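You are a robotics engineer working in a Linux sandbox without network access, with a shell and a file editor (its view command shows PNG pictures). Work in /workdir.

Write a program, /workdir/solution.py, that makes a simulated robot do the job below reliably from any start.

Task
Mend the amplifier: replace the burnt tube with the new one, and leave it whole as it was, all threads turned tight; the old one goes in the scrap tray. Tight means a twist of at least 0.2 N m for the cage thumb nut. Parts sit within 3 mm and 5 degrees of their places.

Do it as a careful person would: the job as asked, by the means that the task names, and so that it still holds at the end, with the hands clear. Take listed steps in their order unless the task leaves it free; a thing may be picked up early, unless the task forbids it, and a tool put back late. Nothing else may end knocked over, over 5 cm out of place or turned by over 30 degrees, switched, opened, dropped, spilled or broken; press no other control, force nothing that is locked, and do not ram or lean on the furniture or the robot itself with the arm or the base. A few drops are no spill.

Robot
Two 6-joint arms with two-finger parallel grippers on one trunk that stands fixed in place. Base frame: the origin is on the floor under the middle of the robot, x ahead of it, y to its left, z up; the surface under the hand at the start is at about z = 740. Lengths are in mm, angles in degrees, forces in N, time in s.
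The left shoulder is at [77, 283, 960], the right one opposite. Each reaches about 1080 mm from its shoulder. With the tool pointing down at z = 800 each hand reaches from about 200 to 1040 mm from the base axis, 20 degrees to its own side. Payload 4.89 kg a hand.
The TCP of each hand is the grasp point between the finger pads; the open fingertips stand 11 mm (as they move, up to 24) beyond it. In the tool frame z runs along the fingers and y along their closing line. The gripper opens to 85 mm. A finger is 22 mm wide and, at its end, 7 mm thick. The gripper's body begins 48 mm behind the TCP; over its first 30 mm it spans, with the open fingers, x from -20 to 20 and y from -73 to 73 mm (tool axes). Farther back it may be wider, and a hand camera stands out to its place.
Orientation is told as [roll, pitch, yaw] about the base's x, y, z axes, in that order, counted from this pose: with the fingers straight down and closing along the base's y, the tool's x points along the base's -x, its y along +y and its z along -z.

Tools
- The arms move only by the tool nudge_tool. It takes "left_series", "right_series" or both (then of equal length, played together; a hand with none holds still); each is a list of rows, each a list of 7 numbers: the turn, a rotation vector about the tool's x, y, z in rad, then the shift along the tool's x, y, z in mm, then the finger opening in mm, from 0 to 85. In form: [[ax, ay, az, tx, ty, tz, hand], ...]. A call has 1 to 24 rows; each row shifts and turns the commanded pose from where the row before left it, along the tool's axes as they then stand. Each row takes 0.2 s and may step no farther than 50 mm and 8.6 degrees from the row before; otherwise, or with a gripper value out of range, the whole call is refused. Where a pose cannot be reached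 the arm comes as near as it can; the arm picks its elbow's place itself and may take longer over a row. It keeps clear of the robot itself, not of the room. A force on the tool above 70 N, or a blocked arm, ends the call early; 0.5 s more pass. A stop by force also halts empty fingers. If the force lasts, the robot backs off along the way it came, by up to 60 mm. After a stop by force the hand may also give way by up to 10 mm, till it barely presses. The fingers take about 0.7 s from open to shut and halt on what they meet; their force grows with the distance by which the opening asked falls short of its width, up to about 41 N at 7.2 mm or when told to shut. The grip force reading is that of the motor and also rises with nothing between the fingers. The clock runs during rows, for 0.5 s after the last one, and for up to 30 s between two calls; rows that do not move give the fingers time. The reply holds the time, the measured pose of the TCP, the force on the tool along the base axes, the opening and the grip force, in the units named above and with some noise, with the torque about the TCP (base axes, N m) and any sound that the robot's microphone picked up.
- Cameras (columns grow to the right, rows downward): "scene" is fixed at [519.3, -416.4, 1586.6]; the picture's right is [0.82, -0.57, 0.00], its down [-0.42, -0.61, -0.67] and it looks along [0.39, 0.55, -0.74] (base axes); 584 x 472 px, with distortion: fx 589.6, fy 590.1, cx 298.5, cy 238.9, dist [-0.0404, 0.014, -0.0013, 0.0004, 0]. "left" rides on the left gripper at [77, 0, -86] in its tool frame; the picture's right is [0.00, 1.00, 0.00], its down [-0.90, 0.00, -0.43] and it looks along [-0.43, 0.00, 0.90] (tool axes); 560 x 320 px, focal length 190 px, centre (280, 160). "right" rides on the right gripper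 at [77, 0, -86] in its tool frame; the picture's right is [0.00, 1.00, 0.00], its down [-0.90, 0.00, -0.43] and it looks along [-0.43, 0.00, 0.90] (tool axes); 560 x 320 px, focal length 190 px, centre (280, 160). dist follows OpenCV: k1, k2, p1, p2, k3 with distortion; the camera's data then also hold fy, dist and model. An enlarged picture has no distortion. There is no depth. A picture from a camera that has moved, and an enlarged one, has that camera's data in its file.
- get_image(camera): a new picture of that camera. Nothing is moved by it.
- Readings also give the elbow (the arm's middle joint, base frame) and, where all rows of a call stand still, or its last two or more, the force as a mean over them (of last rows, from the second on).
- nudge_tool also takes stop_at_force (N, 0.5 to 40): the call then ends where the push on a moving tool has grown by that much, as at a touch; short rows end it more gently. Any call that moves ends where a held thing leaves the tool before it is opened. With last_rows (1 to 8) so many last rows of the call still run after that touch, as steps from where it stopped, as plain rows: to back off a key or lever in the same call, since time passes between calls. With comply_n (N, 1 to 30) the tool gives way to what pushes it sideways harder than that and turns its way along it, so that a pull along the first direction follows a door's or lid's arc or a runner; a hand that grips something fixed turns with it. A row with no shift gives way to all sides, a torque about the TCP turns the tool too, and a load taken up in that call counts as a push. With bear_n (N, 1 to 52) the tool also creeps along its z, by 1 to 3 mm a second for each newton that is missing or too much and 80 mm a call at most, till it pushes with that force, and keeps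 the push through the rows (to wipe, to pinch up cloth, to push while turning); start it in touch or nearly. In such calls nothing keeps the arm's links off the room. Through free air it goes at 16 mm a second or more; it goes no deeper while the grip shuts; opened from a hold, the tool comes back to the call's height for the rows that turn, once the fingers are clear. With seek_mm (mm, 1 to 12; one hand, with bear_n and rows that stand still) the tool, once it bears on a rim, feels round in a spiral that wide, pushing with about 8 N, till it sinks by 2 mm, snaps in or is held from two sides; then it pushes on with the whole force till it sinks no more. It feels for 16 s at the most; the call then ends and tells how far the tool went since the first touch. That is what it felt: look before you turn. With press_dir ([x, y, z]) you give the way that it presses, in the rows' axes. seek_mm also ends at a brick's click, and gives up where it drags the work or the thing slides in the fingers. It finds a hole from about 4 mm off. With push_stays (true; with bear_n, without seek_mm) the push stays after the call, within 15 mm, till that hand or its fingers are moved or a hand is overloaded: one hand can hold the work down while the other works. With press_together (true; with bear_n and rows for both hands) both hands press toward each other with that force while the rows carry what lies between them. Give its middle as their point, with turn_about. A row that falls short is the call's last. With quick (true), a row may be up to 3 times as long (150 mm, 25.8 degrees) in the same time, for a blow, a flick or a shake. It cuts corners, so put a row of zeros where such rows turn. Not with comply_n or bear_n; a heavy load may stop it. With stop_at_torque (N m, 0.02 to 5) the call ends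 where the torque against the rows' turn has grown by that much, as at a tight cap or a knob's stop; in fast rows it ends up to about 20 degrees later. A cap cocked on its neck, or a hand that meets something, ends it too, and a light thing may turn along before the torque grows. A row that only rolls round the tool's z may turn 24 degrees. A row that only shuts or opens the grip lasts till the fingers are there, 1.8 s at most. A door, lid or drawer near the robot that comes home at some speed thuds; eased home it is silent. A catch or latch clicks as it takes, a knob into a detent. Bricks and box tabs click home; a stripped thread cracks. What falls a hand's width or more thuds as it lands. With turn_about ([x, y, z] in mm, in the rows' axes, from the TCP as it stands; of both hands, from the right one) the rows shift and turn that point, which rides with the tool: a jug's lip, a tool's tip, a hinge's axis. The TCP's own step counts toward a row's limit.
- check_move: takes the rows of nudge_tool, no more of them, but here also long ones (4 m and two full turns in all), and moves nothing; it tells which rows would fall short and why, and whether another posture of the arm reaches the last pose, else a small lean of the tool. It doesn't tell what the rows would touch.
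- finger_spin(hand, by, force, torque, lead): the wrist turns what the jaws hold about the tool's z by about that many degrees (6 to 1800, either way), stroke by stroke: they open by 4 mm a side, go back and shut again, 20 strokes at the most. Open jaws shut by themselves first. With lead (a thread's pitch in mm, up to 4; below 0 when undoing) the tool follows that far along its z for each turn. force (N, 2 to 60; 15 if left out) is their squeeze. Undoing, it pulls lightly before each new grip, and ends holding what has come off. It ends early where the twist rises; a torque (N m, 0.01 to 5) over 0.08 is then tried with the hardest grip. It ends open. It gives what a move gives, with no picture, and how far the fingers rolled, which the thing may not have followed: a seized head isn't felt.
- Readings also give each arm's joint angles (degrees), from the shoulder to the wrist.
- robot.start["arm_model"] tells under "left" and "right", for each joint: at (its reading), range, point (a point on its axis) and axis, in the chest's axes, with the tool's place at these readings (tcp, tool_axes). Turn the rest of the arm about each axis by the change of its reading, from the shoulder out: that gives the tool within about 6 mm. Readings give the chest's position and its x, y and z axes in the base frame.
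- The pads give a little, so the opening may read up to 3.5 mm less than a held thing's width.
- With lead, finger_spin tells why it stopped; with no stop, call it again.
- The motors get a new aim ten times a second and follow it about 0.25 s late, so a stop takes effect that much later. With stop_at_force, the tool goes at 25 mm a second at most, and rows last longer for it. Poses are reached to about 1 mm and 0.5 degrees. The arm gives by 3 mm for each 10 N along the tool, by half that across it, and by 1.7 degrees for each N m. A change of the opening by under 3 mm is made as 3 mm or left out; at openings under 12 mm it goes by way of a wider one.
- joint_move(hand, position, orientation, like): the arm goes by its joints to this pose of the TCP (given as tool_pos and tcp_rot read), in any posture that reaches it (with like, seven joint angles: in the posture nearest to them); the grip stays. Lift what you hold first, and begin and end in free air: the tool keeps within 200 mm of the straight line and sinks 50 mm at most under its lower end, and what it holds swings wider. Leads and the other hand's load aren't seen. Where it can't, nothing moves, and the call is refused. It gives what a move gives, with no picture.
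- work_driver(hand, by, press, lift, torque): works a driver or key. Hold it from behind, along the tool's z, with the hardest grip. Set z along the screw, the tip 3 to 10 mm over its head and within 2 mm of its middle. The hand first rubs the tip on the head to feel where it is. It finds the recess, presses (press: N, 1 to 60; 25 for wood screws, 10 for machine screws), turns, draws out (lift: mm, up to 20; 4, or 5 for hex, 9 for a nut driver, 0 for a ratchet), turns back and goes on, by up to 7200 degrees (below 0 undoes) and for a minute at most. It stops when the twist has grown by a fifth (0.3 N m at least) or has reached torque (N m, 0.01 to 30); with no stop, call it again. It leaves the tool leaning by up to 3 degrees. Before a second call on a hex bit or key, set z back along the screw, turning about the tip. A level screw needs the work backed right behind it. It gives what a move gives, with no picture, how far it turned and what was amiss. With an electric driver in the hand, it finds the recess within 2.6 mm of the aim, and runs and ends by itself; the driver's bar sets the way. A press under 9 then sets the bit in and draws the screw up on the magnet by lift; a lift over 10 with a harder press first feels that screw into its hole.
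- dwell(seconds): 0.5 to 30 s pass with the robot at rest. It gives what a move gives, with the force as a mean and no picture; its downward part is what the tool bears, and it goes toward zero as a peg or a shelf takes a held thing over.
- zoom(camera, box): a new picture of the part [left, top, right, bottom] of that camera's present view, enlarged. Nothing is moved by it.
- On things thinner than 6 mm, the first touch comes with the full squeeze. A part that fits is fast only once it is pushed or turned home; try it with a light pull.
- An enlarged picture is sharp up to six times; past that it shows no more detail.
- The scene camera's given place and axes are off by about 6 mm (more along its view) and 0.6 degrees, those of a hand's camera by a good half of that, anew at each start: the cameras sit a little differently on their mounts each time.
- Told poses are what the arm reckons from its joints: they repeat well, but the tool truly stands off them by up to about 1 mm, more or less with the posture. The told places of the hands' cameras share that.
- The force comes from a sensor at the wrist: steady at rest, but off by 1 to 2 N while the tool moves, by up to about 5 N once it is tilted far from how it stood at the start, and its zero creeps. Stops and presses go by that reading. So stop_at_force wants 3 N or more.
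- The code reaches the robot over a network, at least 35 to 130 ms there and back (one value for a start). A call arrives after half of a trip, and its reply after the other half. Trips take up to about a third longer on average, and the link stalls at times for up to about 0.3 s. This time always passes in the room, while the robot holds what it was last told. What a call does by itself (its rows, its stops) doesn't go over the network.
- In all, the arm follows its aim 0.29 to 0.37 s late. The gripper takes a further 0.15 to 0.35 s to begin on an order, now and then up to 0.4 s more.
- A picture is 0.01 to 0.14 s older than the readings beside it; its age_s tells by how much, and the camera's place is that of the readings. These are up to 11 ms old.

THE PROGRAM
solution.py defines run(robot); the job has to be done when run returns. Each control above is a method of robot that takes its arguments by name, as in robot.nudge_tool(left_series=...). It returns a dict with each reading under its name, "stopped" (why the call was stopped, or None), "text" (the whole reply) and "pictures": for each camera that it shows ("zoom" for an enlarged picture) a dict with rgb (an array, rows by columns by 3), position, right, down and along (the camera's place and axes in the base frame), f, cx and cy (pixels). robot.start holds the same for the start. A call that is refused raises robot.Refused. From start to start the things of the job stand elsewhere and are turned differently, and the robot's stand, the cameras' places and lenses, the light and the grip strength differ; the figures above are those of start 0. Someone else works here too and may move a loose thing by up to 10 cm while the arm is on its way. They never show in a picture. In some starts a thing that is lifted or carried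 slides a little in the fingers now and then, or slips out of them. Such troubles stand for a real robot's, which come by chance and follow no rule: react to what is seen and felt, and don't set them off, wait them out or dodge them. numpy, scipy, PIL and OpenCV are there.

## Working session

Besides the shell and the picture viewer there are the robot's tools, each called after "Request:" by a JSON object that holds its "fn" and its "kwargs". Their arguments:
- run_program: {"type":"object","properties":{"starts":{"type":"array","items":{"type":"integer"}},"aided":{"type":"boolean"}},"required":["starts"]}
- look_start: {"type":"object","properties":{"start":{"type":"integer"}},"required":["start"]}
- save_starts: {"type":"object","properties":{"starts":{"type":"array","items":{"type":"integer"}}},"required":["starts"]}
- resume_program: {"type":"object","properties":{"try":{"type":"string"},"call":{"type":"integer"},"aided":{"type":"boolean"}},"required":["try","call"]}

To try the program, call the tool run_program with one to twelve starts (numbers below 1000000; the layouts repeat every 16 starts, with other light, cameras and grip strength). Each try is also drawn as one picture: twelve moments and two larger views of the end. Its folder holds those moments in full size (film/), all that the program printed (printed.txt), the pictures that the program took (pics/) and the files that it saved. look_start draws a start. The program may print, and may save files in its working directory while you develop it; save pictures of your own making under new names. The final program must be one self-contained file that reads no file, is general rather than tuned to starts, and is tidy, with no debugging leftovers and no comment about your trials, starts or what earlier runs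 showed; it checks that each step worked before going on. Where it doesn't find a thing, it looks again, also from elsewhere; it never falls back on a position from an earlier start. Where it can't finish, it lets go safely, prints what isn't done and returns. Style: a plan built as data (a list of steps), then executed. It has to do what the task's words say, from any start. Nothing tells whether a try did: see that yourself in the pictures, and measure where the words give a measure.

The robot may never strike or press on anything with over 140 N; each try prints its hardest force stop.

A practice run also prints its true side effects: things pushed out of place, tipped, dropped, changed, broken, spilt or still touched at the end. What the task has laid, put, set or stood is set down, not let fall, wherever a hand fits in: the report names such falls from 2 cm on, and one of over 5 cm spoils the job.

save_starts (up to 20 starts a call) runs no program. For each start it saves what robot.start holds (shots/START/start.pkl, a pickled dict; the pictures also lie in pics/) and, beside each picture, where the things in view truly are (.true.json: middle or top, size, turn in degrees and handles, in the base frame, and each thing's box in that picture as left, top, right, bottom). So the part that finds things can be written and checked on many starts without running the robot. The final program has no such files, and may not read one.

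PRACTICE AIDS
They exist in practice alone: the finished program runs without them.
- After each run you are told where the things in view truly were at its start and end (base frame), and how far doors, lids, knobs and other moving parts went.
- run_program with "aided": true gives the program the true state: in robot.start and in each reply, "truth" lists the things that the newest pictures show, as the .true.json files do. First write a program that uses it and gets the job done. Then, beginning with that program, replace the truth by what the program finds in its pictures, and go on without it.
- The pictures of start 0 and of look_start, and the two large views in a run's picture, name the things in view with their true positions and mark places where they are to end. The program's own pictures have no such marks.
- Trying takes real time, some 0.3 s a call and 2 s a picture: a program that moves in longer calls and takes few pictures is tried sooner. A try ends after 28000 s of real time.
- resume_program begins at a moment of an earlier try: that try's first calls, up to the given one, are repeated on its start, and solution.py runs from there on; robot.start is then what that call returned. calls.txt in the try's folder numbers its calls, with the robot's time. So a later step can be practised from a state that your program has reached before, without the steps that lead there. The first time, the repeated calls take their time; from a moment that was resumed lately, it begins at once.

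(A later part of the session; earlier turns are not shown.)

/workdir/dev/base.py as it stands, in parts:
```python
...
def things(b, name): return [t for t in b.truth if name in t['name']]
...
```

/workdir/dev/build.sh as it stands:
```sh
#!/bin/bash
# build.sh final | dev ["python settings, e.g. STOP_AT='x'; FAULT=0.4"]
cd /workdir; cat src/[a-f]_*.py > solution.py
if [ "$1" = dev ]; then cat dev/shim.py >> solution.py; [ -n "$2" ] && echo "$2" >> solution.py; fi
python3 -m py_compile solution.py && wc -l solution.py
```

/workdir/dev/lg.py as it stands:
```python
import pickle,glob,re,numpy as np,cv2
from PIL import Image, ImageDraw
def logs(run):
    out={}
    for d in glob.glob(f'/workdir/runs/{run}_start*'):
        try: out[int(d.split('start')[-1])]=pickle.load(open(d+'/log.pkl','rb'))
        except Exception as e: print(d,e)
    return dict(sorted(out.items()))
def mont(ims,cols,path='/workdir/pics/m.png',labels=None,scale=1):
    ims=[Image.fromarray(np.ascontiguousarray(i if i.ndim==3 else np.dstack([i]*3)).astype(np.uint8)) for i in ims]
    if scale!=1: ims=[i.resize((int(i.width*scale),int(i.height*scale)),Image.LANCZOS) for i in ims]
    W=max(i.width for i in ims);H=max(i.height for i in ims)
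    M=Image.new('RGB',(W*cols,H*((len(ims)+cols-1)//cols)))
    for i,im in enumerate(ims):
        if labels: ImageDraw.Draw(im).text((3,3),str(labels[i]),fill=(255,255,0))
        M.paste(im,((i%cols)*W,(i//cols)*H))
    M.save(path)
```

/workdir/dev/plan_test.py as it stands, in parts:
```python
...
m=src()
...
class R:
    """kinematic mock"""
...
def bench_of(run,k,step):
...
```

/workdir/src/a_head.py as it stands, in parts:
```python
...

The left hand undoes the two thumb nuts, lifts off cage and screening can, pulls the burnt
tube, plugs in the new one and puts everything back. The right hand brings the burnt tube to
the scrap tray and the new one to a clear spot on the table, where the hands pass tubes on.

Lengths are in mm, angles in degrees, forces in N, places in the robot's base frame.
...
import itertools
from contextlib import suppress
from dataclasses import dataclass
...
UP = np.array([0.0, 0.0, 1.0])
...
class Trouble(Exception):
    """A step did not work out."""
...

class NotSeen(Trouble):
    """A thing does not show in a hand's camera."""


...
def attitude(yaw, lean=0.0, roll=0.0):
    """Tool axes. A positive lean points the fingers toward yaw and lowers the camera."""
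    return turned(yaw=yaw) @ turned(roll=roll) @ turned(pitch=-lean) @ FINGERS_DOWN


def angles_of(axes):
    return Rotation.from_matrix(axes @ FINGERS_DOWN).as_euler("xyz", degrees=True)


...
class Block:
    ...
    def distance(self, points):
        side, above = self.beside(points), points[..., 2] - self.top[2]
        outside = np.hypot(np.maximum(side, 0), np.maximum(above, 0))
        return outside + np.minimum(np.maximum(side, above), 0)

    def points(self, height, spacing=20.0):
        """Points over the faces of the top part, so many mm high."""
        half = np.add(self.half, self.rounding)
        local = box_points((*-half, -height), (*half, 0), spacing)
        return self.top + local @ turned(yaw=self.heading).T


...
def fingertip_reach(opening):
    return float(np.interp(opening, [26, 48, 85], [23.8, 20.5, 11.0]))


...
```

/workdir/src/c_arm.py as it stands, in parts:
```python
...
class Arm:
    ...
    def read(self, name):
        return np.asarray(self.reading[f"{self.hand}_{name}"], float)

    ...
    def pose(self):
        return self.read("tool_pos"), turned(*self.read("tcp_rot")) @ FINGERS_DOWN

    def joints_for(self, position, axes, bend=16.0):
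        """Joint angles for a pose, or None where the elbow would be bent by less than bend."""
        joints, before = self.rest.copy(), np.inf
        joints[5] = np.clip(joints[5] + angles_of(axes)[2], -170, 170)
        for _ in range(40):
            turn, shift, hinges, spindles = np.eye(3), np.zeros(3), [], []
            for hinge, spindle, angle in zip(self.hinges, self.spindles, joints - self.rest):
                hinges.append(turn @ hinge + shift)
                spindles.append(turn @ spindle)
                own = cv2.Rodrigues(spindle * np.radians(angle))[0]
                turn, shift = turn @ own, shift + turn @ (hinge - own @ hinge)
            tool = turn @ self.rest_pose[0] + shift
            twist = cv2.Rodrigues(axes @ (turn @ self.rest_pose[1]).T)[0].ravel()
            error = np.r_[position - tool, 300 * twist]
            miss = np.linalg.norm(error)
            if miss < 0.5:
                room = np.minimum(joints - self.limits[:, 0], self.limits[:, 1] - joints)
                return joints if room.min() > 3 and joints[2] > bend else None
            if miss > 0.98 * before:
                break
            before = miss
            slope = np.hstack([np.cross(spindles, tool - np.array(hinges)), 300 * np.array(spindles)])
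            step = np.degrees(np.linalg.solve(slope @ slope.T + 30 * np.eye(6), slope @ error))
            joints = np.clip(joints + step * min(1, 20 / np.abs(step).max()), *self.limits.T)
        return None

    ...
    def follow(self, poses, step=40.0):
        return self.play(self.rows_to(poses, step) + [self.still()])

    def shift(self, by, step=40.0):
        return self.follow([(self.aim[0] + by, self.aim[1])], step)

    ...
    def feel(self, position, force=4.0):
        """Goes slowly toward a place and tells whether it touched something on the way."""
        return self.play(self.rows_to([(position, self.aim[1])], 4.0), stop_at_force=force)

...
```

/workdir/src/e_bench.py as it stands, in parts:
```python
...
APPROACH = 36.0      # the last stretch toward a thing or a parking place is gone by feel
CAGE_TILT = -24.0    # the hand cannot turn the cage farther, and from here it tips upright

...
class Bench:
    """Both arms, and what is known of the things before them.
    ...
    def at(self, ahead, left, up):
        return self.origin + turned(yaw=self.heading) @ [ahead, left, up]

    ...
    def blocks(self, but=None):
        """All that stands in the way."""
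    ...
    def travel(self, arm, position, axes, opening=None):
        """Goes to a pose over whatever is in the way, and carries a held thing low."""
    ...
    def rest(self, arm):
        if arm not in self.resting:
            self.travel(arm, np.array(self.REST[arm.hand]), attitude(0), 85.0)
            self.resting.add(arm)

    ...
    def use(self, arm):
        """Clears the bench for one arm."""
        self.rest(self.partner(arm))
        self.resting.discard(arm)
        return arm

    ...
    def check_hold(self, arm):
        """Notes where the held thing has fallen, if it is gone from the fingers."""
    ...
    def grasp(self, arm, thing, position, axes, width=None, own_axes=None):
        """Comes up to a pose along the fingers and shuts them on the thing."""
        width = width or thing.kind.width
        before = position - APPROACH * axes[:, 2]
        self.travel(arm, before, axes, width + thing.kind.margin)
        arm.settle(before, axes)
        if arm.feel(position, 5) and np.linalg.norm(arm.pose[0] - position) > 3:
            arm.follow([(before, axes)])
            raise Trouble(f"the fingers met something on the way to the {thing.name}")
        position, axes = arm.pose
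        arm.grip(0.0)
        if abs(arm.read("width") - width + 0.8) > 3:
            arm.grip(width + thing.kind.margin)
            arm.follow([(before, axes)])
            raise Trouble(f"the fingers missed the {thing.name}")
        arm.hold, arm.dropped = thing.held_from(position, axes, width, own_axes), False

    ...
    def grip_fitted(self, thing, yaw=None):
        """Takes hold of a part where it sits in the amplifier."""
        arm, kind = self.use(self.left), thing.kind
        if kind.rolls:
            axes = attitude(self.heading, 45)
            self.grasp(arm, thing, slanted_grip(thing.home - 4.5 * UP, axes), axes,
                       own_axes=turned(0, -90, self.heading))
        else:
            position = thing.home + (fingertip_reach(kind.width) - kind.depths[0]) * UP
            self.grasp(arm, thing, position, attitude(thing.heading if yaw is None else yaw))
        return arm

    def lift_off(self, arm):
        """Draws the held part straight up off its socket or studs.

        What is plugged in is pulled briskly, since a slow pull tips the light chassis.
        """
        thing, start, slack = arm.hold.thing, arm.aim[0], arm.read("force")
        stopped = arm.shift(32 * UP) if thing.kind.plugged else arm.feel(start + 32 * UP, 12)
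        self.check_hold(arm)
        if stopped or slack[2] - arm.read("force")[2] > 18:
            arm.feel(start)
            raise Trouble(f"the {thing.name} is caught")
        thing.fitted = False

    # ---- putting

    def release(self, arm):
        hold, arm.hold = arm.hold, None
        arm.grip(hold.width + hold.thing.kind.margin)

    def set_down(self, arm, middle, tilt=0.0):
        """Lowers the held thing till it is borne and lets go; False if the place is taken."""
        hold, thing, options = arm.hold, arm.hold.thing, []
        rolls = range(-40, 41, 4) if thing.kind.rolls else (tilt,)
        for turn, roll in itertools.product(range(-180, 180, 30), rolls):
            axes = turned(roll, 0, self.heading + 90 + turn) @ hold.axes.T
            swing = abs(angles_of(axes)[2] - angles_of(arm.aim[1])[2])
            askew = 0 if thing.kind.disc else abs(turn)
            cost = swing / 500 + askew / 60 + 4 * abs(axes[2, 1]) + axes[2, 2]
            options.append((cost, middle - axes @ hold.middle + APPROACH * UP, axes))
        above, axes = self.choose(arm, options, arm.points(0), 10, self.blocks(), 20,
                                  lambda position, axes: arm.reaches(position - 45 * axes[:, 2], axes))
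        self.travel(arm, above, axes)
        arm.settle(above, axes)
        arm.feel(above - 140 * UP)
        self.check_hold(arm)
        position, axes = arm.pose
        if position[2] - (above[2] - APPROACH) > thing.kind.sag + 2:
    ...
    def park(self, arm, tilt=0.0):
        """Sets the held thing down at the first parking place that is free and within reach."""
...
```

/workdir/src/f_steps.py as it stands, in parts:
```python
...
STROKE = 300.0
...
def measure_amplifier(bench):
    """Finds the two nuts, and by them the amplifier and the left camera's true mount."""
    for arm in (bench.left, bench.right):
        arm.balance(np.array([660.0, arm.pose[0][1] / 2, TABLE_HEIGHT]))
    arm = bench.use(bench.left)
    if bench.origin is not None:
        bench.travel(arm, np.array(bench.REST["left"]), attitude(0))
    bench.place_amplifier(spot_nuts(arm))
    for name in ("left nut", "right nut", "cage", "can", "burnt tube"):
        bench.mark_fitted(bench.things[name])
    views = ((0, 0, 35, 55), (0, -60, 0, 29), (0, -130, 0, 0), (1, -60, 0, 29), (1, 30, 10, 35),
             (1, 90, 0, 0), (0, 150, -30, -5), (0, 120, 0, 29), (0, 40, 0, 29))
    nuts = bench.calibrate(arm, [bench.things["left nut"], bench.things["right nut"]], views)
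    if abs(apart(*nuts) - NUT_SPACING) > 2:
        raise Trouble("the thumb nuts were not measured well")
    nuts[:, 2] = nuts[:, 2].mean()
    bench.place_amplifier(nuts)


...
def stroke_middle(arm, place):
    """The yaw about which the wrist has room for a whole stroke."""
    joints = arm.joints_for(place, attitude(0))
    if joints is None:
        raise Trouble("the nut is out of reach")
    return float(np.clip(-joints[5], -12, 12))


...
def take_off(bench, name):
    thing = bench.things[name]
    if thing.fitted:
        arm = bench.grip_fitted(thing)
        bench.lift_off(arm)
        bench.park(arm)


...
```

```bash
cd /workdir && cat dev/shim.py; cat dev/rep.py; cat dev/tr.py; head -5 runs/029_start1600/calls.txt | cut -c1-250; wc -l runs/029_start16*/calls.txt; ls runs/029_start1600/pics | tail -30; ls shots | head -30 | tr '\n' ' '
```

```text
# ---- development logging (not part of the final program)
import pickle as _pk, traceback as _tb, time as _tm
LOG = []
FAULT = 0.0; FAULT_ONLY = None; NO_PUSH = False; FAULT_SEED = 0; FAULT_ROWS = (3, 30); FAULT_NEAR = None
_B = [None]; _STEP = ['']
class _Rec:
    def __init__(s, robot):
        s._r = robot; s.start = robot.start; s.Refused = robot.Refused; s.truth = {}; s.clock = 0; s.n = 0; s.last_truth = None
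        s.rng = np.random.default_rng([int(abs(sum(robot.start['left_tool_pos']) * 10)), int(np.asarray(robot.start['pictures']['scene']['rgb']).sum()), FAULT_SEED])
        s.hold = None; s.left = None; s.done = set()
    def raw(s, name, **k):
        r = getattr(s._r, name)(**k); s.n += 1; s.clock = r.get('clock', s.clock)
        if 'truth' in r: s.last_truth = r['truth']
        e = dict(t='call', n=s.n, name=name, clock=s.clock, args={a: (len(b) if a.endswith('series') else b) for a, b in k.items()})
        for h in ('left', 'right'):
            if h + '_series' in k:
                e.update(hand=h, pos=r[h+'_tool_pos'], rot=r[h+'_tcp_rot'], F=r[h+'_force'], T=r[h+'_ft_torque'], w=r[h+'_width'], stopped=r['stopped'],
                         extra=[l for l in r['text'].split('\n') if 'allow a turn' not in l and not l.startswith(('left_', 'right_', 'chest', 'clock', 'stopped'))])
        LOG.append(e)
        return r
    def landed(s, r, fake):
        t = None
        if 'truth' in r:
            s.raw('dwell', seconds=1.5); t = s.raw('get_image', camera='scene')['truth']
        LOG.append(dict(t='slip', n=s.n, truth=t or [], fake=fake))
    def nudge_tool(s, **k):
        key = [a for a in k if a.endswith('series')][0]; hand = key[:-7]; arm = getattr(_B[0], hand); rows = k[key]; hold = arm.hold
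        if hold is not s.hold:
            s.hold = hold; s.left = None
            if hold and _STEP[0] not in s.done and (not FAULT_ONLY or any(w in _STEP[0] for w in FAULT_ONLY)) and s.rng.random() < FAULT:
                s.left = int(s.rng.integers(*FAULT_ROWS))
                if FAULT_NEAR: s.near = s.rng.uniform(*FAULT_NEAR)
        if FAULT_NEAR and hold and s.left is not None and not hold.thing.fitted and len(k) == 1:
            p, A = arm.pose; dist = lambda p, A: apart(p + A @ hold.middle, hold.thing.home) - s.near; s.left = 999
            for i, row in enumerate(rows):
                q, B = p + A @ row[3:6], A @ Rotation.from_rotvec(row[:3]).as_matrix(); a, b = dist(p, A), dist(q, B)
                if a * b < 0 and row[6] == 0:
                    f = a / (a - b); w = hold.width + 9; s.left = None; s.done.add(_STEP[0])
                    s.raw('nudge_tool', **{key: rows[:i] + [[f * x for x in row[:6]] + [0.]]})
                    s.raw('nudge_tool', **{key: [[0.] * 6 + [w]] * 2})
                    r = dict(s.raw('nudge_tool', **{key: [[0.] * 7]})); r['stopped'] = 'the held thing left the tool (injected)'; s.landed(r, True); return r
                p, A = q, B
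        if hold and s.left is not None and not hold.thing.fitted and len(k) == 1:
            for i, row in enumerate(rows):
                if np.linalg.norm(row[3:6]) > 5 and row[6] == 0:
                    s.left -= 1
                    if s.left < 0:
                        s.left = None; s.done.add(_STEP[0]); w = hold.width + 9
                        s.raw('nudge_tool', **{key: rows[:i] + [row[:6] + [w], [0.] * 6 + [w], [0.] * 6 + [w]]})
                        r = s.raw('nudge_tool', **{key: [[0.] * 7]})
                        if r[hand + '_width'] < hold.width - 6:
                            r = dict(r); r['stopped'] = 'the held thing left the tool (injected)'; s.landed(r, True); return r
                        return s.raw('nudge_tool', **{key: rows[i + 1:] or [[0.] * 7]})
        r = s.raw('nudge_tool', **k)
        if 'left the tool' in (r.get('stopped') or ''): s.landed(r, False)
        return r
    def __getattr__(s, name):
        return lambda **k: s.raw(name, **k)
def _pack(v):
    p = dict(v.picture); p['rgb'] = cv2.imencode('.png', np.asarray(p['rgb']))[1]
    return dict(picture=p, tool_axes=v.tool_axes, gains=v.gains, position=v.position, axes=v.axes, hidden=cv2.imencode('.png', v.hidden)[1])
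_run, _carry, _measure, _spots, _cal, _fp, _fd, _pd, _let = run, carry_out, Kind.measure, spots, Arm.calibrate, fit_pattern, fit_disc, Arm.push_down, Bench.let_go
_R = [None]; _raw = [None]
_KN = {id(v): k for k, v in list(globals().items()) if isinstance(v, Kind)}
def fit_pattern(*a):
    _raw[0] = _fp(*a); return _raw[0]
def fit_disc(*a):
    _raw[0] = _fd(*a); return _raw[0]
def _m(self, view, guess, reach):
    out = _measure(self, view, guess, reach)
    LOG.append(dict(t='measure', n=_R[0].n, name=_KN[id(self)], view=_pack(view), guess=guess.copy(), reach=reach, out=out, raw=_raw[0], truth=_R[0].last_truth))
    return out
Kind.measure = _m
def spots(view, middle, half, name, size):
    out = _spots(view, middle, half, name, size)
    LOG.append(dict(t='spots', n=_R[0].n, view=_pack(view), args=(middle.copy(), half, name, size), out=out, truth=_R[0].last_truth))
    return out
def _c(self, sightings, marks):
    out = _cal(self, sightings, marks)
    LOG.append(dict(t='cal', n=_R[0].n, hand=self.hand, mount=self.mount, marks=out, count=len(sightings)))
    return out
Arm.calibrate = _c
_co, _ro, _gg = Bench.chassis_offset, Bench.roughness, green_gaps
def green_gaps(view, points, outward):
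    out = _gg(view, points, outward); LOG.append(dict(t='gaps', n=_R[0].n, view=_pack(view), points=points, outward=outward, out=out)); return out
def _o(self):
    out = _co(self); LOG.append(dict(t='offset', n=_R[0].n, out=out, origin=self.origin, heading=self.heading, truth=_R[0].last_truth)); return out
Bench.chassis_offset = _o
def _r(self, *a):
    out = _ro(self, *a); LOG.append(dict(t='rough', n=_R[0].n, out=out, truth=_R[0].last_truth)); return out
Bench.roughness = _r
def _p(self, slack):
    return self.snapped if NO_PUSH and self.hold else _pd(self, slack)
Arm.push_down = _p
def _state(bench):
    return dict(origin=bench.origin, heading=bench.heading, things={k: (t.middle, t.heading, t.home, t.fitted, t.astray, _KN[id(t.kind)]) for k, t in bench.things.items()},
                arms={h.hand: (h.mount, h.gains, h.aim, h.opening) for h in (bench.left, bench.right)})
def _l(self):
    import sys
    e = sys.exc_info()
    LOG.append(dict(t='trouble', n=_R[0].n, text=str(e[1]), where=[f.name for f in _tb.extract_tb(e[2])][1:], state=_state(self)))
    return _let(self)
Bench.let_go = _l
def carry_out(robot, bench, what, *a):
    _B[0] = bench; _STEP[0] = what
    LOG.append(dict(t='step', n=robot.n, what=what, clock=robot.clock, cpu=_tm.process_time(), state=_state(bench)))
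    if STOP_AT and what == STOP_AT: raise SystemExit
    return _carry(robot, bench, what, *a)
STOP_AT = None
def run(robot):
    _R[0] = _Rec(robot)
    try: _run(_R[0])
    except SystemExit: print('stopped before', STOP_AT)
    except Exception: print(_tb.format_exc()[-1200:])
    _pk.dump(LOG, open('log.pkl', 'wb'))
import sys,pickle,glob,re,numpy as np,cv2
sys.path.insert(0,'/workdir/dev')
from lg import *
S={}
exec(''.join(open(f).read() for f in sorted(glob.glob('/workdir/src/[a-f]_*.py'))),S) if False else None
def src():
    import types; m=types.ModuleType('sol'); sys.modules['sol']=m
    exec(''.join(open(f).read() for f in sorted(glob.glob('/workdir/src/[a-f]_*.py'))),m.__dict__); return m
def view(m,d):
    p=dict(d['picture']); p['rgb']=cv2.imdecode(p['rgb'],1)
    v=m.View(p,d['tool_axes'],np.zeros(6),d['gains']); v.position=d['position']; v.axes=d['axes']; v.hidden=cv2.imdecode(d['hidden'],0); return v
TN={'NUT':'cage thumb nut','NUT_ON_EDGE':'cage thumb nut','CAGE':'black tube cage','CAGE_ON_SIDE':'black tube cage','CAN':'red screening can','CAN_LYING':'red screening can','TRAY':'amp scrap','BURNT_TUBE':'burnt tube','NEW_TUBE':'new tube','left nut':'cage thumb nut','right nut':'cage thumb nut','cage':'black tube cage','can':'red screening can','tray':'amp scrap','burnt tube':'burnt tube','new tube':'new tube'}
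def true_of(e):
    c=[t for t in (e['truth'] or []) if t['name']==TN.get(e['name'])]
    if not c: return None
    return min(c,key=lambda t:np.linalg.norm(np.array(t.get('centre',t.get('top')))[:2]-e['guess'][:2]))
def calls(l,a=0,b=1e9):
    for e in l:
        if not a<=e['n']<=b: continue
        if e['t']=='step': print('==',e['what'],e['clock'])
        elif e['t']=='call' and 'pos' in e: print(e['n'],e['clock'],e['hand'][0],list(e['args'].values()),e['pos'],e['rot'],'F',e['F'],'T',e['T'][2],'w',e['w'],(e['stopped'] or '')[:60],' '.join(e['extra'])[:100])
        elif e['t']=='measure':
            t=true_of(e); print('   measure',e['name'],e['guess'].round(1),'->',None if e['raw'] is None else [np.round(x,2) for x in e['raw']],'ok' if e['out'] else 'NONE',t and (t.get('centre',t.get('top')),t['yaw'],t.get('tilt')))
        elif e['t']=='spots': print('   spots',e['args'][2],[p[:2].round() for p in e['out'][:4]])
        elif e['t']=='slip': print('   SLIP'); [print('      ',t['name'],t.get('centre',t.get('top')),t['yaw'],t.get('tilt')) for t in e['truth']]
        elif e['t']=='trouble': print('   TROUBLE',e['text'],'/'.join(e['where']))
        elif e['t']=='cal': print('   cal',e['hand'],e['mount'].round(2),e['marks'].round(2).tolist(),e['count'])
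if __name__=='__main__':
    L=logs(sys.argv[1]); calls(L[int(sys.argv[2])],*map(float,sys.argv[3:]))
import sys; sys.path.insert(0,'/workdir/dev')
from rep import *
# tr.py RUN [starts]: troubles and slips
L=logs(sys.argv[1]); ks=list(map(int,sys.argv[2:])) or list(L)
def ap(a,b): return np.hypot(a[0]-b[0],a[1]-b[1])
for k in ks:
    l=L[k]; print('--',k); last=None; slip=None; prev=None
    for e in l:
        if e['t']=='call' and 'pos' in e:
            last=e
            if e['stopped'] and np.linalg.norm(e['F'])>30 or 'above' in (e['stopped'] or ''): print('  FORCE',e['n'],e['pos'],e['rot'],e['F'],e['stopped'][:70])
        if e['t']=='slip': slip=e
        if e['t']=='trouble':
            s=''
            if slip:
                nm=[v for kk,v in TN.items() if kk in e['text']][0]; T=[t for t in slip['truth'] if t['name']==nm]
                s=('' if slip['fake'] else 'REAL ')+str([(np.int32(t['centre']).tolist(),int(t['yaw']),t['tilt']) for t in T]).replace(' ',''); slip=None
            line=e['text'].replace('the ','').replace('has slipped from fingers','SLIP')+' '+'/'.join(e['where'][:-1])
            print(' ',e['n'],'"' if line==prev and not s else line,np.int32(last['pos']).tolist() if line!=prev or s else '',s); prev=line
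1 3.5 s nudge_tool
2 5.6 s nudge_tool
3 5.6 s get_image
4 5.8 s zoom
5 5.9 s zoom
  310 runs/029_start1600/calls.txt
  325 runs/029_start1601/calls.txt
  263 runs/029_start1602/calls.txt
  279 runs/029_start1603/calls.txt
  260 runs/029_start1604/calls.txt
  290 runs/029_start1605/calls.txt
  275 runs/029_start1606/calls.txt
  313 runs/029_start1607/calls.txt
  263 runs/029_start1608/calls.txt
  280 runs/029_start1609/calls.txt
  300 runs/029_start1610/calls.txt
  265 runs/029_start1611/calls.txt
 3423 total
071_zoom.json
071_zoom.png
074_zoom.json
074_zoom.png
178_zoom.json
178_zoom.png
182_zoom.json
182_zoom.png
192_zoom.json
192_zoom.png
194_zoom.json
194_zoom.png
196_zoom.json
196_zoom.png
210_zoom.json
210_zoom.png
212_zoom.json
212_zoom.png
226_zoom.json
226_zoom.png
229_zoom.json
229_zoom.png
246_zoom.json
246_zoom.png
248_zoom.json
248_zoom.png
258_zoom.json
258_zoom.png
304_zoom.json
304_zoom.png
0 1 10 11 12 13 14 15 2 3 4 5 6 7 8 9 
```

```bash
cd /workdir && cp -r src src_v1 && python3 - <<'E'
import re
def sub(path, old, new):
    s=open(path).read(); assert s.count(old)==1,(path,old,s.count(old)); open(path,'w').write(s.replace(old,new))
e='src/e_bench.py'
sub(e,'''            position = thing.home + (fingertip_reach(kind.width) - kind.depths[0]) * UP
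            self.grasp(arm, thing, position, attitude(thing.heading if yaw is None else yaw))
        return arm

    def lift_off(self, arm):
        """Draws the held part straight up off its socket or studs.

        What is plugged in is pulled briskly, since a slow pull tips the light chassis.
        """
        thing, start, slack = arm.hold.thing, arm.aim[0], arm.read("force")
        stopped = arm.shift(32 * UP) if thing.kind.plugged else arm.feel(start + 32 * UP, 12)
        self.check_hold(arm)
        if stopped or slack[2] - arm.read("force")[2] > 18:
            arm.feel(start)
            raise Trouble(f"the {thing.name} is caught")
        thing.fitted = False
''','''            position = thing.home + (fingertip_reach(kind.width) - kind.depths[0]) * UP
            self.grasp(arm, thing, position, attitude(yaw))

    def lift_off(self, arm):
        """Draws the held part straight up off its socket or studs."""
        thing, start, slack = arm.hold.thing, arm.aim[0], arm.read("force")
        stopped = arm.feel(start + 32 * UP, 40 if thing.kind.plugged else 12)
        self.check_hold(arm)
        if stopped or slack[2] - arm.read("force")[2] > 18:
            arm.feel(start)
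            raise Trouble(f"the {thing.name} is caught")
        thing.fitted = False

    @contextmanager
    def held_down(self):
        """The right fingertips bear on the light chassis meanwhile, so that a pull cannot tip it."""
        arm, axes = self.use(self.right), attitude(self.heading + 90, 40)
        touch = self.at(-30, -88, 0) - axes @ [11, 0, fingertip_reach(0)]
        self.travel(arm, touch + 20 * UP, axes, 0.0)
        slack = arm.read("force")
        try:
            if not arm.feel(touch - 8 * UP) or abs(arm.pose[0][2] - touch[2]) > 5:
                raise Trouble("the right hand does not meet the chassis")
            for _ in range(8):
                if arm.read("force")[2] - slack[2] < HOLD_DOWN:
                    arm.shift(-1.5 * UP)
            yield
        finally:
            arm.shift(30 * UP, 5)
            self.rest(arm)

    def take_out(self, thing):
        """Takes the cage, the can or a tube off the amplifier and parks it."""
        if thing.kind.plugged:
            with self.held_down():
                self.grip_fitted(thing, self.heading - 90)
                self.lift_off(self.left)
        else:
            self.grip_fitted(thing, thing.heading)
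            self.lift_off(self.use(self.left))
        self.park(self.use(self.left))
''')
E
grep -n "grip_fitted\|self.resting\b" src/*.py; cat dev/lg.py; cat dev/plan_test.py | head -60
```

```text
src/e_bench.py:36:        self.origin, self.heading, self.resting = None, 0.0, set()
src/e_bench.py:161:        if arm not in self.resting:
src/e_bench.py:163:            self.resting.add(arm)
src/e_bench.py:171:        self.resting.discard(arm)
src/e_bench.py:362:    def grip_fitted(self, thing, yaw=None):
src/e_bench.py:405:                self.grip_fitted(thing, self.heading - 90)
src/e_bench.py:408:            self.grip_fitted(thing, thing.heading)
src/e_bench.py:610:            arm = self.grip_fitted(thing)
src/f_steps.py:93:    arm = bench.grip_fitted(nut, stroke_middle(bench.left, nut.home) - STROKE / 2)
src/f_steps.py:112:        arm = bench.grip_fitted(thing)
import pickle,glob,re,numpy as np,cv2
from PIL import Image, ImageDraw
def logs(run):
    out={}
    for d in glob.glob(f'/workdir/runs/{run}_start*'):
        try: out[int(d.split('start')[-1])]=pickle.load(open(d+'/log.pkl','rb'))
        except Exception as e: print(d,e)
    return dict(sorted(out.items()))
def mont(ims,cols,path='/workdir/pics/m.png',labels=None,scale=1):
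    ims=[Image.fromarray(np.ascontiguousarray(i if i.ndim==3 else np.dstack([i]*3)).astype(np.uint8)) for i in ims]
    if scale!=1: ims=[i.resize((int(i.width*scale),int(i.height*scale)),Image.LANCZOS) for i in ims]
    W=max(i.width for i in ims);H=max(i.height for i in ims)
    M=Image.new('RGB',(W*cols,H*((len(ims)+cols-1)//cols)))
    for i,im in enumerate(ims):
        if labels: ImageDraw.Draw(im).text((3,3),str(labels[i]),fill=(255,255,0))
        M.paste(im,((i%cols)*W,(i//cols)*H))
    M.save(path)
import sys; sys.path.insert(0,'/workdir/dev')
from rep import *
import itertools,time
m=src()
from scipy.spatial.transform import Rotation as Ro
class R:
    """kinematic mock"""
    class Refused(Exception): pass
    def __init__(s,k):
        s.start=pickle.load(open(f'/workdir/shots/{k}/start.pkl','rb')); s.r=dict(s.start); s.width=22; s.floor=None; s.rows=0
    def nudge_tool(s,**k):
        key=[a for a in k if a.endswith('series')][0]; h=key[:-7]; r=s.r=dict(s.r)
        p=np.array(r[h+'_tool_pos']); A=m.turned(*r[h+'_tcp_rot'])@m.FINGERS_DOWN; arm=getattr(s.b,h)
        for row in k[key]:
            assert np.linalg.norm(row[3:6])<=50 and (np.degrees(np.linalg.norm(row[:3]))<=8.6 or (abs(row[0])+abs(row[1])==0 and abs(row[2])<np.radians(24))),row
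            p=p+A@row[3:6]; A=A@Ro.from_rotvec(row[:3]).as_matrix(); s.rows+=1
            if arm.joints_for(p,A,5) is None: print('      unreachable',p.round(),m.angles_of(A).round())
        r[h+'_tool_pos']=p; r[h+'_tcp_rot']=m.angles_of(A); r[h+'_width']=max(row[6],s.width); r['stopped']=None; r['text']=''
        return r
def bench_of(run,k,step):
    l=logs(run)[k]; st=[e for e in l if e['t']=='step' and e['what']==step][0]['state']
    r=R(k); b=m.Bench(r); r.b=b; b.origin,b.heading=st['origin'],st['heading']
    for n,v in st['things'].items():
        t=b.things[n]; t.middle,t.heading,t.home,t.fitted=v[:4]
    g=b.grasp
    def grasp(arm,thing,position,axes,width=None,own_axes=None):
        r.width=width or thing.kind.width; print('   grasp',arm.hand,thing.name,position.round(),m.angles_of(axes).round(),width)
        return g(arm,thing,position,axes,width,own_axes)
    b.grasp=grasp
    rel=b.release
    def release(arm):
        print('   release',arm.pose[0].round(),m.angles_of(arm.pose[1]).round()); rel(arm)
    b.release=release
    def find(arm,thing,around=None,yaw=None,lean=0.):
        kind=thing.postures[0]
        b.aim_camera(arm,kind.extent(b.resting_at(kind,thing.middle),thing.heading,5),kind.distance,yaw,lean)
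    b.find=find
    return b
if __name__=='__main__':
    b=bench_of('016',14,'fetch the new tube'); t0=time.time()
    m.fetch_new_tube(b); print(time.time()-t0)
    for k in (1,3,6,8,9,10,11,13,15):
        for name,kind in (('cage',m.CAGE_ON_SIDE),('can',m.CAN_LYING),('left nut',m.NUT_ON_EDGE)):
            for hd in (0,180):
                b=bench_of('016',k,'pull the burnt tube'); t=b.things[name]; t.kind=kind; t.astray=True; b.roughness=lambda *a:0.05
                b.things['can'].middle=b.resting_at(m.CAN,b.at(-135,40,0))
                t.middle=b.resting_at(kind,b.at(-130,40 if name=='can' else -60,0) if name!='cage' else b.at(-170,200,0)); t.heading=70
                def pt(arm,thing):
                    return hd
                b.turn_to_top=pt
                print(k,name,hd); t0=time.time()
                try: b.gather(); print('   ok',t.kind is t.postures[0],t.astray,round(time.time()-t0,1))
                except m.Trouble as e: print('   TROUBLE',e)
```

```bash
cd /workdir && python3 - <<'E'
def sub(path, old, new):
    s=open(path).read(); assert s.count(old)==1,(path,old,s.count(old)); open(path,'w').write(s.replace(old,new))
e='src/e_bench.py'; f='src/f_steps.py'; a='src/a_head.py'
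sub(a,'from contextlib import suppress','from contextlib import contextmanager, suppress')
sub(a,'''class NotSeen(Trouble):''','''class Missed(Trouble):
    """The fingers do not get hold of a thing."""


class NotSeen(Trouble):''')
sub(a,'''pulls the burnt
tube, plugs in the new one and puts everything back. The right hand brings the burnt tube to
the scrap tray and the new one to a clear spot on the table, where the hands pass tubes on.''','''pulls the burnt
tube, plugs in the new one and puts everything back. The right hand holds the chassis down
against the pulls, and brings the burnt tube to the scrap tray and the new one to a clear spot
on the table, where the hands pass tubes on.''')
sub(e,'raise Trouble(f"the fingers met something','raise Missed(f"the fingers met something')
sub(e,'raise Trouble(f"the fingers missed','raise Missed(f"the fingers missed')
sub(e,'''CAGE_TILT = -24.0 ''','''HOLD_DOWN = 20.0     # with this force the right hand steadies the chassis
CAGE_TILT = -24.0 ''')
sub(e,'''    def grip_fitted(self, thing, yaw=None):
        """Takes hold of a part where it sits in the amplifier."""
        arm, kind = self.use(self.left), thing.kind
''','''    def grip_fitted(self, arm, thing, yaw):
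        """Takes hold of a part where it sits in the amplifier."""
        kind = thing.kind
''')
s=open(e).read()
i=s.index('    @contextmanager'); j=s.index('    # ---- putting')
s=s[:i]+'''    @contextmanager
    def held_down(self):
        """The right fingertips bear on the light chassis, so that the left hand cannot tip it."""
        arm, axes = self.use(self.right), attitude(self.heading + 90, 40)
        touch = self.at(-30, -88, 0) - axes @ [11, 0, fingertip_reach(0)]
        self.travel(arm, touch + 20 * UP, axes, 0.0)
        slack = arm.read("force")
        try:
            if not arm.feel(touch - 8 * UP) or abs(arm.pose[0][2] - touch[2]) > 5:
                raise Trouble("the right hand does not meet the chassis")
            for _ in range(8):
                if arm.read("force")[2] - slack[2] < HOLD_DOWN:
                    arm.shift(-1.5 * UP)
            self.resting.discard(self.left)
            yield
        finally:
            arm.shift(30 * UP, 5)
            self.rest(arm)

    def take_out(self, thing):
        """Takes a part off the amplifier and parks it."""
        if thing.kind.plugged:
            with self.held_down():
                self.grip_fitted(self.left, thing, self.heading - 90)
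                self.lift_off(self.left)
        else:
            self.grip_fitted(self.use(self.left), thing, thing.heading)
            self.lift_off(self.left)
        self.park(self.left)

'''+s[j:]
open(e,'w').write(s)
sub(e,'''        try:
            arm = self.grip_fitted(thing)
        except Trouble:
            return False
        self.lift_off(arm)
        self.park(arm)
        return True
''','''        try:
            self.take_out(thing)
        except Missed:
            return False
        return True
''')
sub(f,'''    arm = bench.grip_fitted(nut, stroke_middle(bench.left, nut.home) - STROKE / 2)
''','''    arm = bench.use(bench.left)
    bench.grip_fitted(arm, nut, stroke_middle(arm, nut.home) - STROKE / 2)
''')
sub(f,'''    thing = bench.things[name]
    if thing.fitted:
        arm = bench.grip_fitted(thing)
        bench.lift_off(arm)
        bench.park(arm)
''','''    if bench.things[name].fitted:
        bench.take_out(bench.things[name])
''')
E
cat > dev/hold_test.py <<'E'
import sys; sys.path.insert(0,'/workdir/dev')
from plan_test import *
import io,contextlib
for k in range(16):
    run=[r for r in ('016','017','018','019','020','021','022','023','024','025','015','014') if glob.glob(f'/workdir/runs/{r}_start{k}/log.pkl')][0]
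    b=bench_of(run,k,'take off the screening can'); r=b.left.robot
    def feel(arm):
        def f(position,force=4.0):
            if arm is b.right: position=position+8*m.UP
            arm.follow([(position,arm.aim[1])]); 
            if arm is b.right: print(k,run,b.origin.round(),round(b.heading,1),'right joints',arm.joints_for(*arm.pose,5).round(),end=' ')
            return arm is b.right
        return f
    b.right.feel=feel(b.right)
    g=b.grasp
    try:
        with b.held_down():
            P=b.right.pose[0]+b.right.points(0)@b.right.pose[1].T+[0,0,12]
            print('clear',[round(float(x.distance(P).min())) for x in b.blocks()][2:10],end=' ')
            for n in ('can','burnt tube'):
                with contextlib.redirect_stdout(io.StringIO()) as o: b.grip_fitted(b.left,b.things[n],b.heading-90)
                Q=b.left.pose[0]+b.left.points(40)@b.left.pose[1].T; b.left.hold=None
                print(n,round(np.linalg.norm(P[:,None]-Q[None],axis=2).min()),'UNREACH' if 'unreach' in o.getvalue() else '',end=' ')
        print()
    except m.Trouble as e: print('TROUBLE',e)
E
python3 dev/hold_test.py; dev/build.sh dev "STOP_AT='lay the burnt tube in the scrap tray'"
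```

```text
      unreachable [840.  44. 915.] [ -0. -40.  90.]
      unreachable [840.  44. 880.] [ -0. -40.  90.]
      unreachable [840.  44. 845.] [ -0. -40.  90.]
      unreachable [840.  44. 845.] [ -0. -40.  90.]
      unreachable [840.  44. 825.] [ -0. -40.  90.]
      unreachable [840.  44. 825.] [ -0. -40.  90.]
      unreachable [840.  44. 830.] [ -0. -40.  90.]
      unreachable [840.  44. 835.] [ -0. -40.  90.]
      unreachable [840.  44. 840.] [ -0. -40.  90.]
      unreachable [840.  44. 845.] [ -0. -40.  90.]
      unreachable [840.  44. 850.] [ -0. -40.  90.]
      unreachable [840.  44. 855.] [ -0. -40.  90.]
      unreachable [840.  44. 855.] [ -0. -40.  90.]
      unreachable [840.  44. 875.] [ -0. -40.  90.]
      unreachable [840.  44. 895.] [ -0. -40.  90.]
      unreachable [840.  44. 915.] [ -0. -40.  90.]
      unreachable [840.  44. 915.] [ -0. -40.  90.]
1644 solution.pyTraceback (most recent call last):
  File "/workdir/dev/hold_test.py", line 17, in <module>
    with b.held_down():
         ~~~~~~~~~~~^^
    return next(self.gen)
  File "<string>", line 1016, in held_down
  File "/workdir/dev/hold_test.py", line 11, in f
    if arm is b.right: print(k,run,b.origin.round(),round(b.heading,1),'right joints',arm.joints_for(*arm.pose,5).round(),end=' ')
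                                                                                      ^^^^^^^^^^^^^^^^^^^^^^^^^^^^^^^^^
AttributeError: 'NoneType' object has no attribute 'round'
```

```bash
cd /workdir && cat > dev/hold_scan.py <<'E'
import sys; sys.path.insert(0,'/workdir/dev')
from plan_test import *
B=[]
for k in range(16):
    run=[r for r in ('016','017','018','019','020','021','022','023','024','025','015','014') if glob.glob(f'/workdir/runs/{r}_start{k}/log.pkl')][0]
    b=bench_of(run,k,'take off the screening can'); B.append(b)
print([ (b.origin.round().tolist(),round(b.heading)) for b in B])
b=B[0]; print(b.right.limits, b.right.rest, b.right.hinges.round(), b.right.spindles.round(2), b.right.rest_pose[0].round())
for yaw,lean in [(90,40),(90,30),(90,20),(75,40),(75,30),(60,40),(60,30),(60,50),(45,40),(45,50),(30,45),(-90,-40),(-120,-40)]:
    out=[]
    for b in B:
        ax=m.attitude(b.heading+yaw,lean); t=b.at(-30,-88,0)-ax@[11,0,24]
        j=[b.right.joints_for(t+h*m.UP,ax,0) for h in (0,90)]
        out.append(None if j[0] is None or j[1] is None else int(min(j[0][2],j[1][2])))
    j=B[0].right.joints_for(B[0].at(-30,-88,0)-m.attitude(yaw,lean)@[11,0,24],m.attitude(yaw,lean),0)
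    print(yaw,lean,out,None if j is None else j.round())
E
python3 dev/hold_scan.py
```

```text
[([870.0, 139.0, 800.0], 0), ([870.0, 140.0, 800.0], 0), ([870.0, 139.0, 799.0], 0), ([870.0, 190.0, 799.0], 0), ([870.0, 140.0, 799.0], 0), ([870.0, 141.0, 800.0], 0), ([870.0, 141.0, 799.0], 0), ([870.0, 139.0, 799.0], 0), ([870.0, 140.0, 799.0], 0), ([869.0, 140.0, 799.0], 0), ([870.0, 140.0, 799.0], 0), ([870.0, 140.0, 800.0], 0), ([870.0, 139.0, 800.0], 0), ([870.0, 140.0, 799.0], 0), ([869.0, 240.0, 798.0], 0), ([870.0, 140.0, 800.0], 0)]
[[-170.  170.]
 [ -95.  112.]
 [   2.  164.]
 [ -66.  273.]
 [-170.  170.]
 [-175.  175.]] [14.21  4.59 86.04 90.65 90.   14.21] [[  60. -420.  960.]
 [  26. -286.  960.]
 [  91. -405. 1384.]
 [ 471. -309. 1379.]
 [ 440. -186. 1379.]
 [ 537. -161. 1279.]] [[ 0.    0.    1.  ]
 [-0.25  0.97  0.  ]
 [-0.25  0.97  0.  ]
 [ 0.25 -0.97  0.  ]
 [-0.97 -0.25 -0.  ]
 [ 0.    0.   -1.  ]] [ 537. -161. 1137.]
90 40 [None, None, None, 43, None, None, None, 50, None, None, None, None, 50, None, None, None] [ 12.  62.  53. 125.  51. -74.]
90 30 [None, None, None, 34, None, None, None, 43, None, None, None, None, 43, None, None, None] [ 15.  63.  48. 119.  61. -73.]
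90 20 [None, None, None, 19, None, None, None, 34, None, None, None, None, 33, None, None, None] [ 18.  65.  40. 111.  71. -71.]
75 40 [60, 60, 60, 54, 60, 60, 60, 60, 60, 60, 60, 60, 60, 60, 46, 60] [ 13.  59.  63. 143.  56. -55.]
75 30 [52, 52, 52, 44, 52, 52, 52, 52, 52, 52, 52, 52, 52, 52, 34, 52] [ 16.  60.  56. 132.  65. -55.]
60 40 [66, 67, 67, 60, 66, 66, 66, 67, 66, 67, 66, 66, 67, 67, 53, 66] [ 15.  57.  68. 157.  63. -37.]
60 30 [58, 58, 58, 50, 58, 58, 58, 58, 58, 58, 58, 58, 58, 58, 41, 58] [ 17.  58.  61. 142.  70. -39.]
60 50 [72, 72, 73, 67, 72, 72, 72, 73, 72, 72, 72, 72, 72, 72, 60, 72] [ 13.  59.  73. 171.  56. -34.]
45 40 [70, 70, 70, 63, 70, 70, 70, 70, 70, 70, 70, 70, 70, 70, 56, 70] [ 18.  57.  72. 165.  73. -21.]
45 50 [76, 76, 76, 70, 76, 76, 76, 76, 76, 76, 76, 76, 76, 76, 63, 76] [ 17.  58.  76. 181.  69. -19.]
30 45 [74, 74, 74, 67, 74, 74, 74, 74, 74, 74, 74, 74, 74, 74, 59, 74] [ 21.  57.  75. 177.  84.  -6.]
-90 -40 [52, 52, 53, None, 52, 52, 52, None, 52, 53, 52, 52, None, 52, 38, 52] None
-120 -40 [None, None, None, None, None, None, None, None, None, None, None, None, None, None, None, None] None
```

```bash
cd /workdir && cat > dev/ik_scan.py <<'E'
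import sys; sys.path.insert(0,'/workdir/dev')
from plan_test import *
for k in (0,1,3):
  r=R(k); b=m.Bench(r)
  for arm,p in ((b.left,[870,140,880.]),(b.right,[850,-100,800.])):
    print(k,arm.hand,arm.rest.round(),arm.spindles[5].round(1),[ (y, None if (j:=arm.joints_for(np.array(p),m.attitude(y))) is None else int(j[5])) for y in range(-160,161,20)])
E
python3 dev/ik_scan.py; python3 - <<'E'
import sys; sys.path.insert(0,'/workdir/dev')
from rep import *
import glob
l=logs('028'); k=list(l)[0]
ex=set()
for e in l[k]:
    if e['t']=='call' and 'extra' in e:
        for x in e['extra']: ex.add(x[:110])
print(list(ex)[:12])
E
```

```text
0 left [-7.  6. 83. 89. 90. -7.] [-0.  0.  1.] [(-160, -149), (-140, -129), (-120, -109), (-100, -89), (-80, -69), (-60, -49), (-40, -29), (-20, -9), (0, 10), (20, 30), (40, 50), (60, 70), (80, 90), (100, 110), (120, 130), (140, 150), (160, 170)]
0 right [14.  5. 86. 91. 90. 14.] [ 0.  0. -1.] [(-160, None), (-140, None), (-120, None), (-100, None), (-80, 93), (-60, 73), (-40, 53), (-20, 33), (0, 13), (20, -6), (40, -26), (60, -46), (80, -66), (100, None), (120, None), (140, None), (160, None)]
1 left [  1.  -9. 102.  93.  90.   1.] [0. 0. 1.] [(-160, -149), (-140, -129), (-120, -109), (-100, -89), (-80, -69), (-60, -49), (-40, -29), (-20, -9), (0, 10), (20, 30), (40, 50), (60, 70), (80, 90), (100, 110), (120, 130), (140, 150), (160, 170)]
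1 right [13.  4. 92. 95. 90. 13.] [ 0.  0. -1.] [(-160, None), (-140, None), (-120, None), (-100, None), (-80, 93), (-60, 73), (-40, 53), (-20, 33), (0, 13), (20, -6), (40, -26), (60, -47), (80, -67), (100, None), (120, None), (140, None), (160, None)]
3 left [-10.  -1. 100.  99.  90. -10.] [-0.  0.  1.] [(-160, -149), (-140, -129), (-120, -109), (-100, -89), (-80, -69), (-60, -49), (-40, -29), (-20, -9), (0, 10), (20, 30), (40, 50), (60, 70), (80, 90), (100, 110), (120, 130), (140, 150), (160, 170)]
3 right [ 17.  20.  80. 100.  90.  17.] [-0.  0. -1.] [(-160, None), (-140, None), (-120, None), (-100, None), (-80, 93), (-60, 73), (-40, 53), (-20, 33), (0, 13), (20, -6), (40, -26), (60, -46), (80, -67), (100, None), (120, None), (140, None), (160, None)]
['heard: snap', 'heard: pop']
```

```bash
cd /workdir && python3 - <<'E'
def sub(path, old, new):
    s=open(path).read(); assert s.count(old)==1,(path,old,s.count(old)); open(path,'w').write(s.replace(old,new))
sub('src/c_arm.py','joints[5] = np.clip(joints[5] + angles_of(axes)[2], -170, 170)','joints[5] = np.clip(joints[5] + self.spindles[5, 2] * angles_of(axes)[2], -170, 170)')
E
python3 dev/ik_scan.py | head -2; python3 dev/hold_test.py; python3 dev/plan_test.py | grep -cE "^   ok True False"; dev/build.sh dev "STOP_AT='fetch the new tube'"
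```

```text
0 left [-7.  6. 83. 89. 90. -7.] [-0.  0.  1.] [(-160, -149), (-140, -129), (-120, -109), (-100, -89), (-80, -69), (-60, -49), (-40, -29), (-20, -9), (0, 10), (20, 30), (40, 50), (60, 70), (80, 90), (100, 110), (120, 130), (140, 150), (160, 170)]
0 right [14.  5. 86. 91. 90. 14.] [ 0.  0. -1.] [(-160, None), (-140, 153), (-120, 133), (-100, 113), (-80, 93), (-60, 73), (-40, 53), (-20, 33), (0, 13), (20, -6), (40, -26), (60, -46), (80, -66), (100, -86), (120, -106), (140, -126), (160, -146)]
0 017 [870. 139. 800.] 0.0 right joints [ 12.  62.  53. 125.  51. -74.] clear [0, 12, 17, 61, 100, 25, 139, 10] can 58  burnt tube 26  
1 016 [870. 140. 800.] 0.1 right joints [ 12.  62.  53. 125.  51. -74.] clear [0, 12, 17, 61, 100, 25, 139, 10] can 58  burnt tube 26  
2 016 [870. 139. 799.] -0.0 right joints [ 12.  62.  53. 126.  51. -74.] clear [0, 12, 17, 61, 100, 25, 139, 10] can 58  burnt tube 26  
3 016 [870. 190. 799.] -0.1 right joints [ 16.  66.  46. 125.  52. -70.] clear [0, 12, 17, 61, 100, 25, 139, 10] can 58  burnt tube 26  
4 017 [870. 140. 799.] -0.0 right joints [ 12.  62.  53. 125.  51. -74.] clear [0, 12, 17, 61, 100, 25, 139, 10] can 58  burnt tube 26  
5 017 [870. 141. 800.] 0.0 right joints [ 13.  62.  53. 125.  51. -74.] clear [0, 12, 17, 61, 100, 25, 139, 10] can 58  burnt tube 26  
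6 016 [870. 141. 799.] 0.1 right joints [ 13.  62.  53. 125.  51. -74.] clear [0, 12, 17, 61, 100, 25, 139, 10] can 58  burnt tube 26  
7 015 [870. 139. 799.] -0.2 right joints [ 12.  62.  54. 126.  51. -74.] clear [0, 12, 17, 61, 100, 25, 139, 10] can 58  burnt tube 26  
8 016 [870. 140. 799.] 0.0 right joints [ 12.  62.  53. 125.  51. -74.] clear [0, 12, 17, 61, 100, 25, 139, 10] can 58  burnt tube 26  
9 016 [869. 140. 799.] 0.0 right joints [ 12.  62.  53. 126.  51. -74.] clear [0, 12, 17, 61, 100, 25, 139, 10] can 58  burnt tube 26  
10 016 [870. 140. 799.] 0.1 right joints [ 12.  62.  53. 125.  51. -74.] clear [0, 12, 17, 61, 100, 25, 139, 10] can 58  burnt tube 26  
11 016 [870. 140. 800.] 0.0 right joints [ 12.  62.  53. 125.  51. -74.] clear [0, 12, 17, 61, 100, 25, 139, 10] can 58  burnt tube 26  
12 016 [870. 139. 800.] -0.1 right joints [ 12.  62.  53. 126.  51. -74.] clear [0, 12, 17, 61, 100, 25, 139, 10] can 58  burnt tube 26  
13 016 [870. 140. 799.] 0.0 right joints [ 12.  62.  53. 125.  51. -74.] clear [0, 12, 17, 61, 100, 25, 139, 10] can 58  burnt tube 26  
14 016 [869. 240. 798.] -0.0 right joints [ 19.  70.  37. 123.  53. -66.] clear [0, 12, 17, 61, 100, 25, 139, 10] can 58  burnt tube 26  
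15 016 [870. 140. 800.] 0.0 right joints [ 12.  62.  53. 125.  51. -74.] clear [0, 12, 17, 61, 100, 25, 139, 10] can 58  burnt tube 26  
54
1644 solution.py
```

```bash
cd /workdir && sed -i 's/touch = self.at(-30, -88, 0)/touch = self.at(-30, -98, 0)/' src/e_bench.py && python3 dev/hold_test.py | head -2; dev/build.sh dev "STOP_AT='fetch the new tube'"
```

```text
0 017 [870. 139. 800.] 0.0 right joints [ 12.  61.  54. 125.  51. -75.] clear [0, 12, 22, 70, 110, 34, 149, 15] can 68  burnt tube 35  
1 016 [870. 140. 800.] 0.1 right joints [ 12.  61.  54. 125.  51. -75.] clear [0, 12, 22, 70, 110, 34, 149, 15] can 68  burnt tube 35  
1644 solution.py
```

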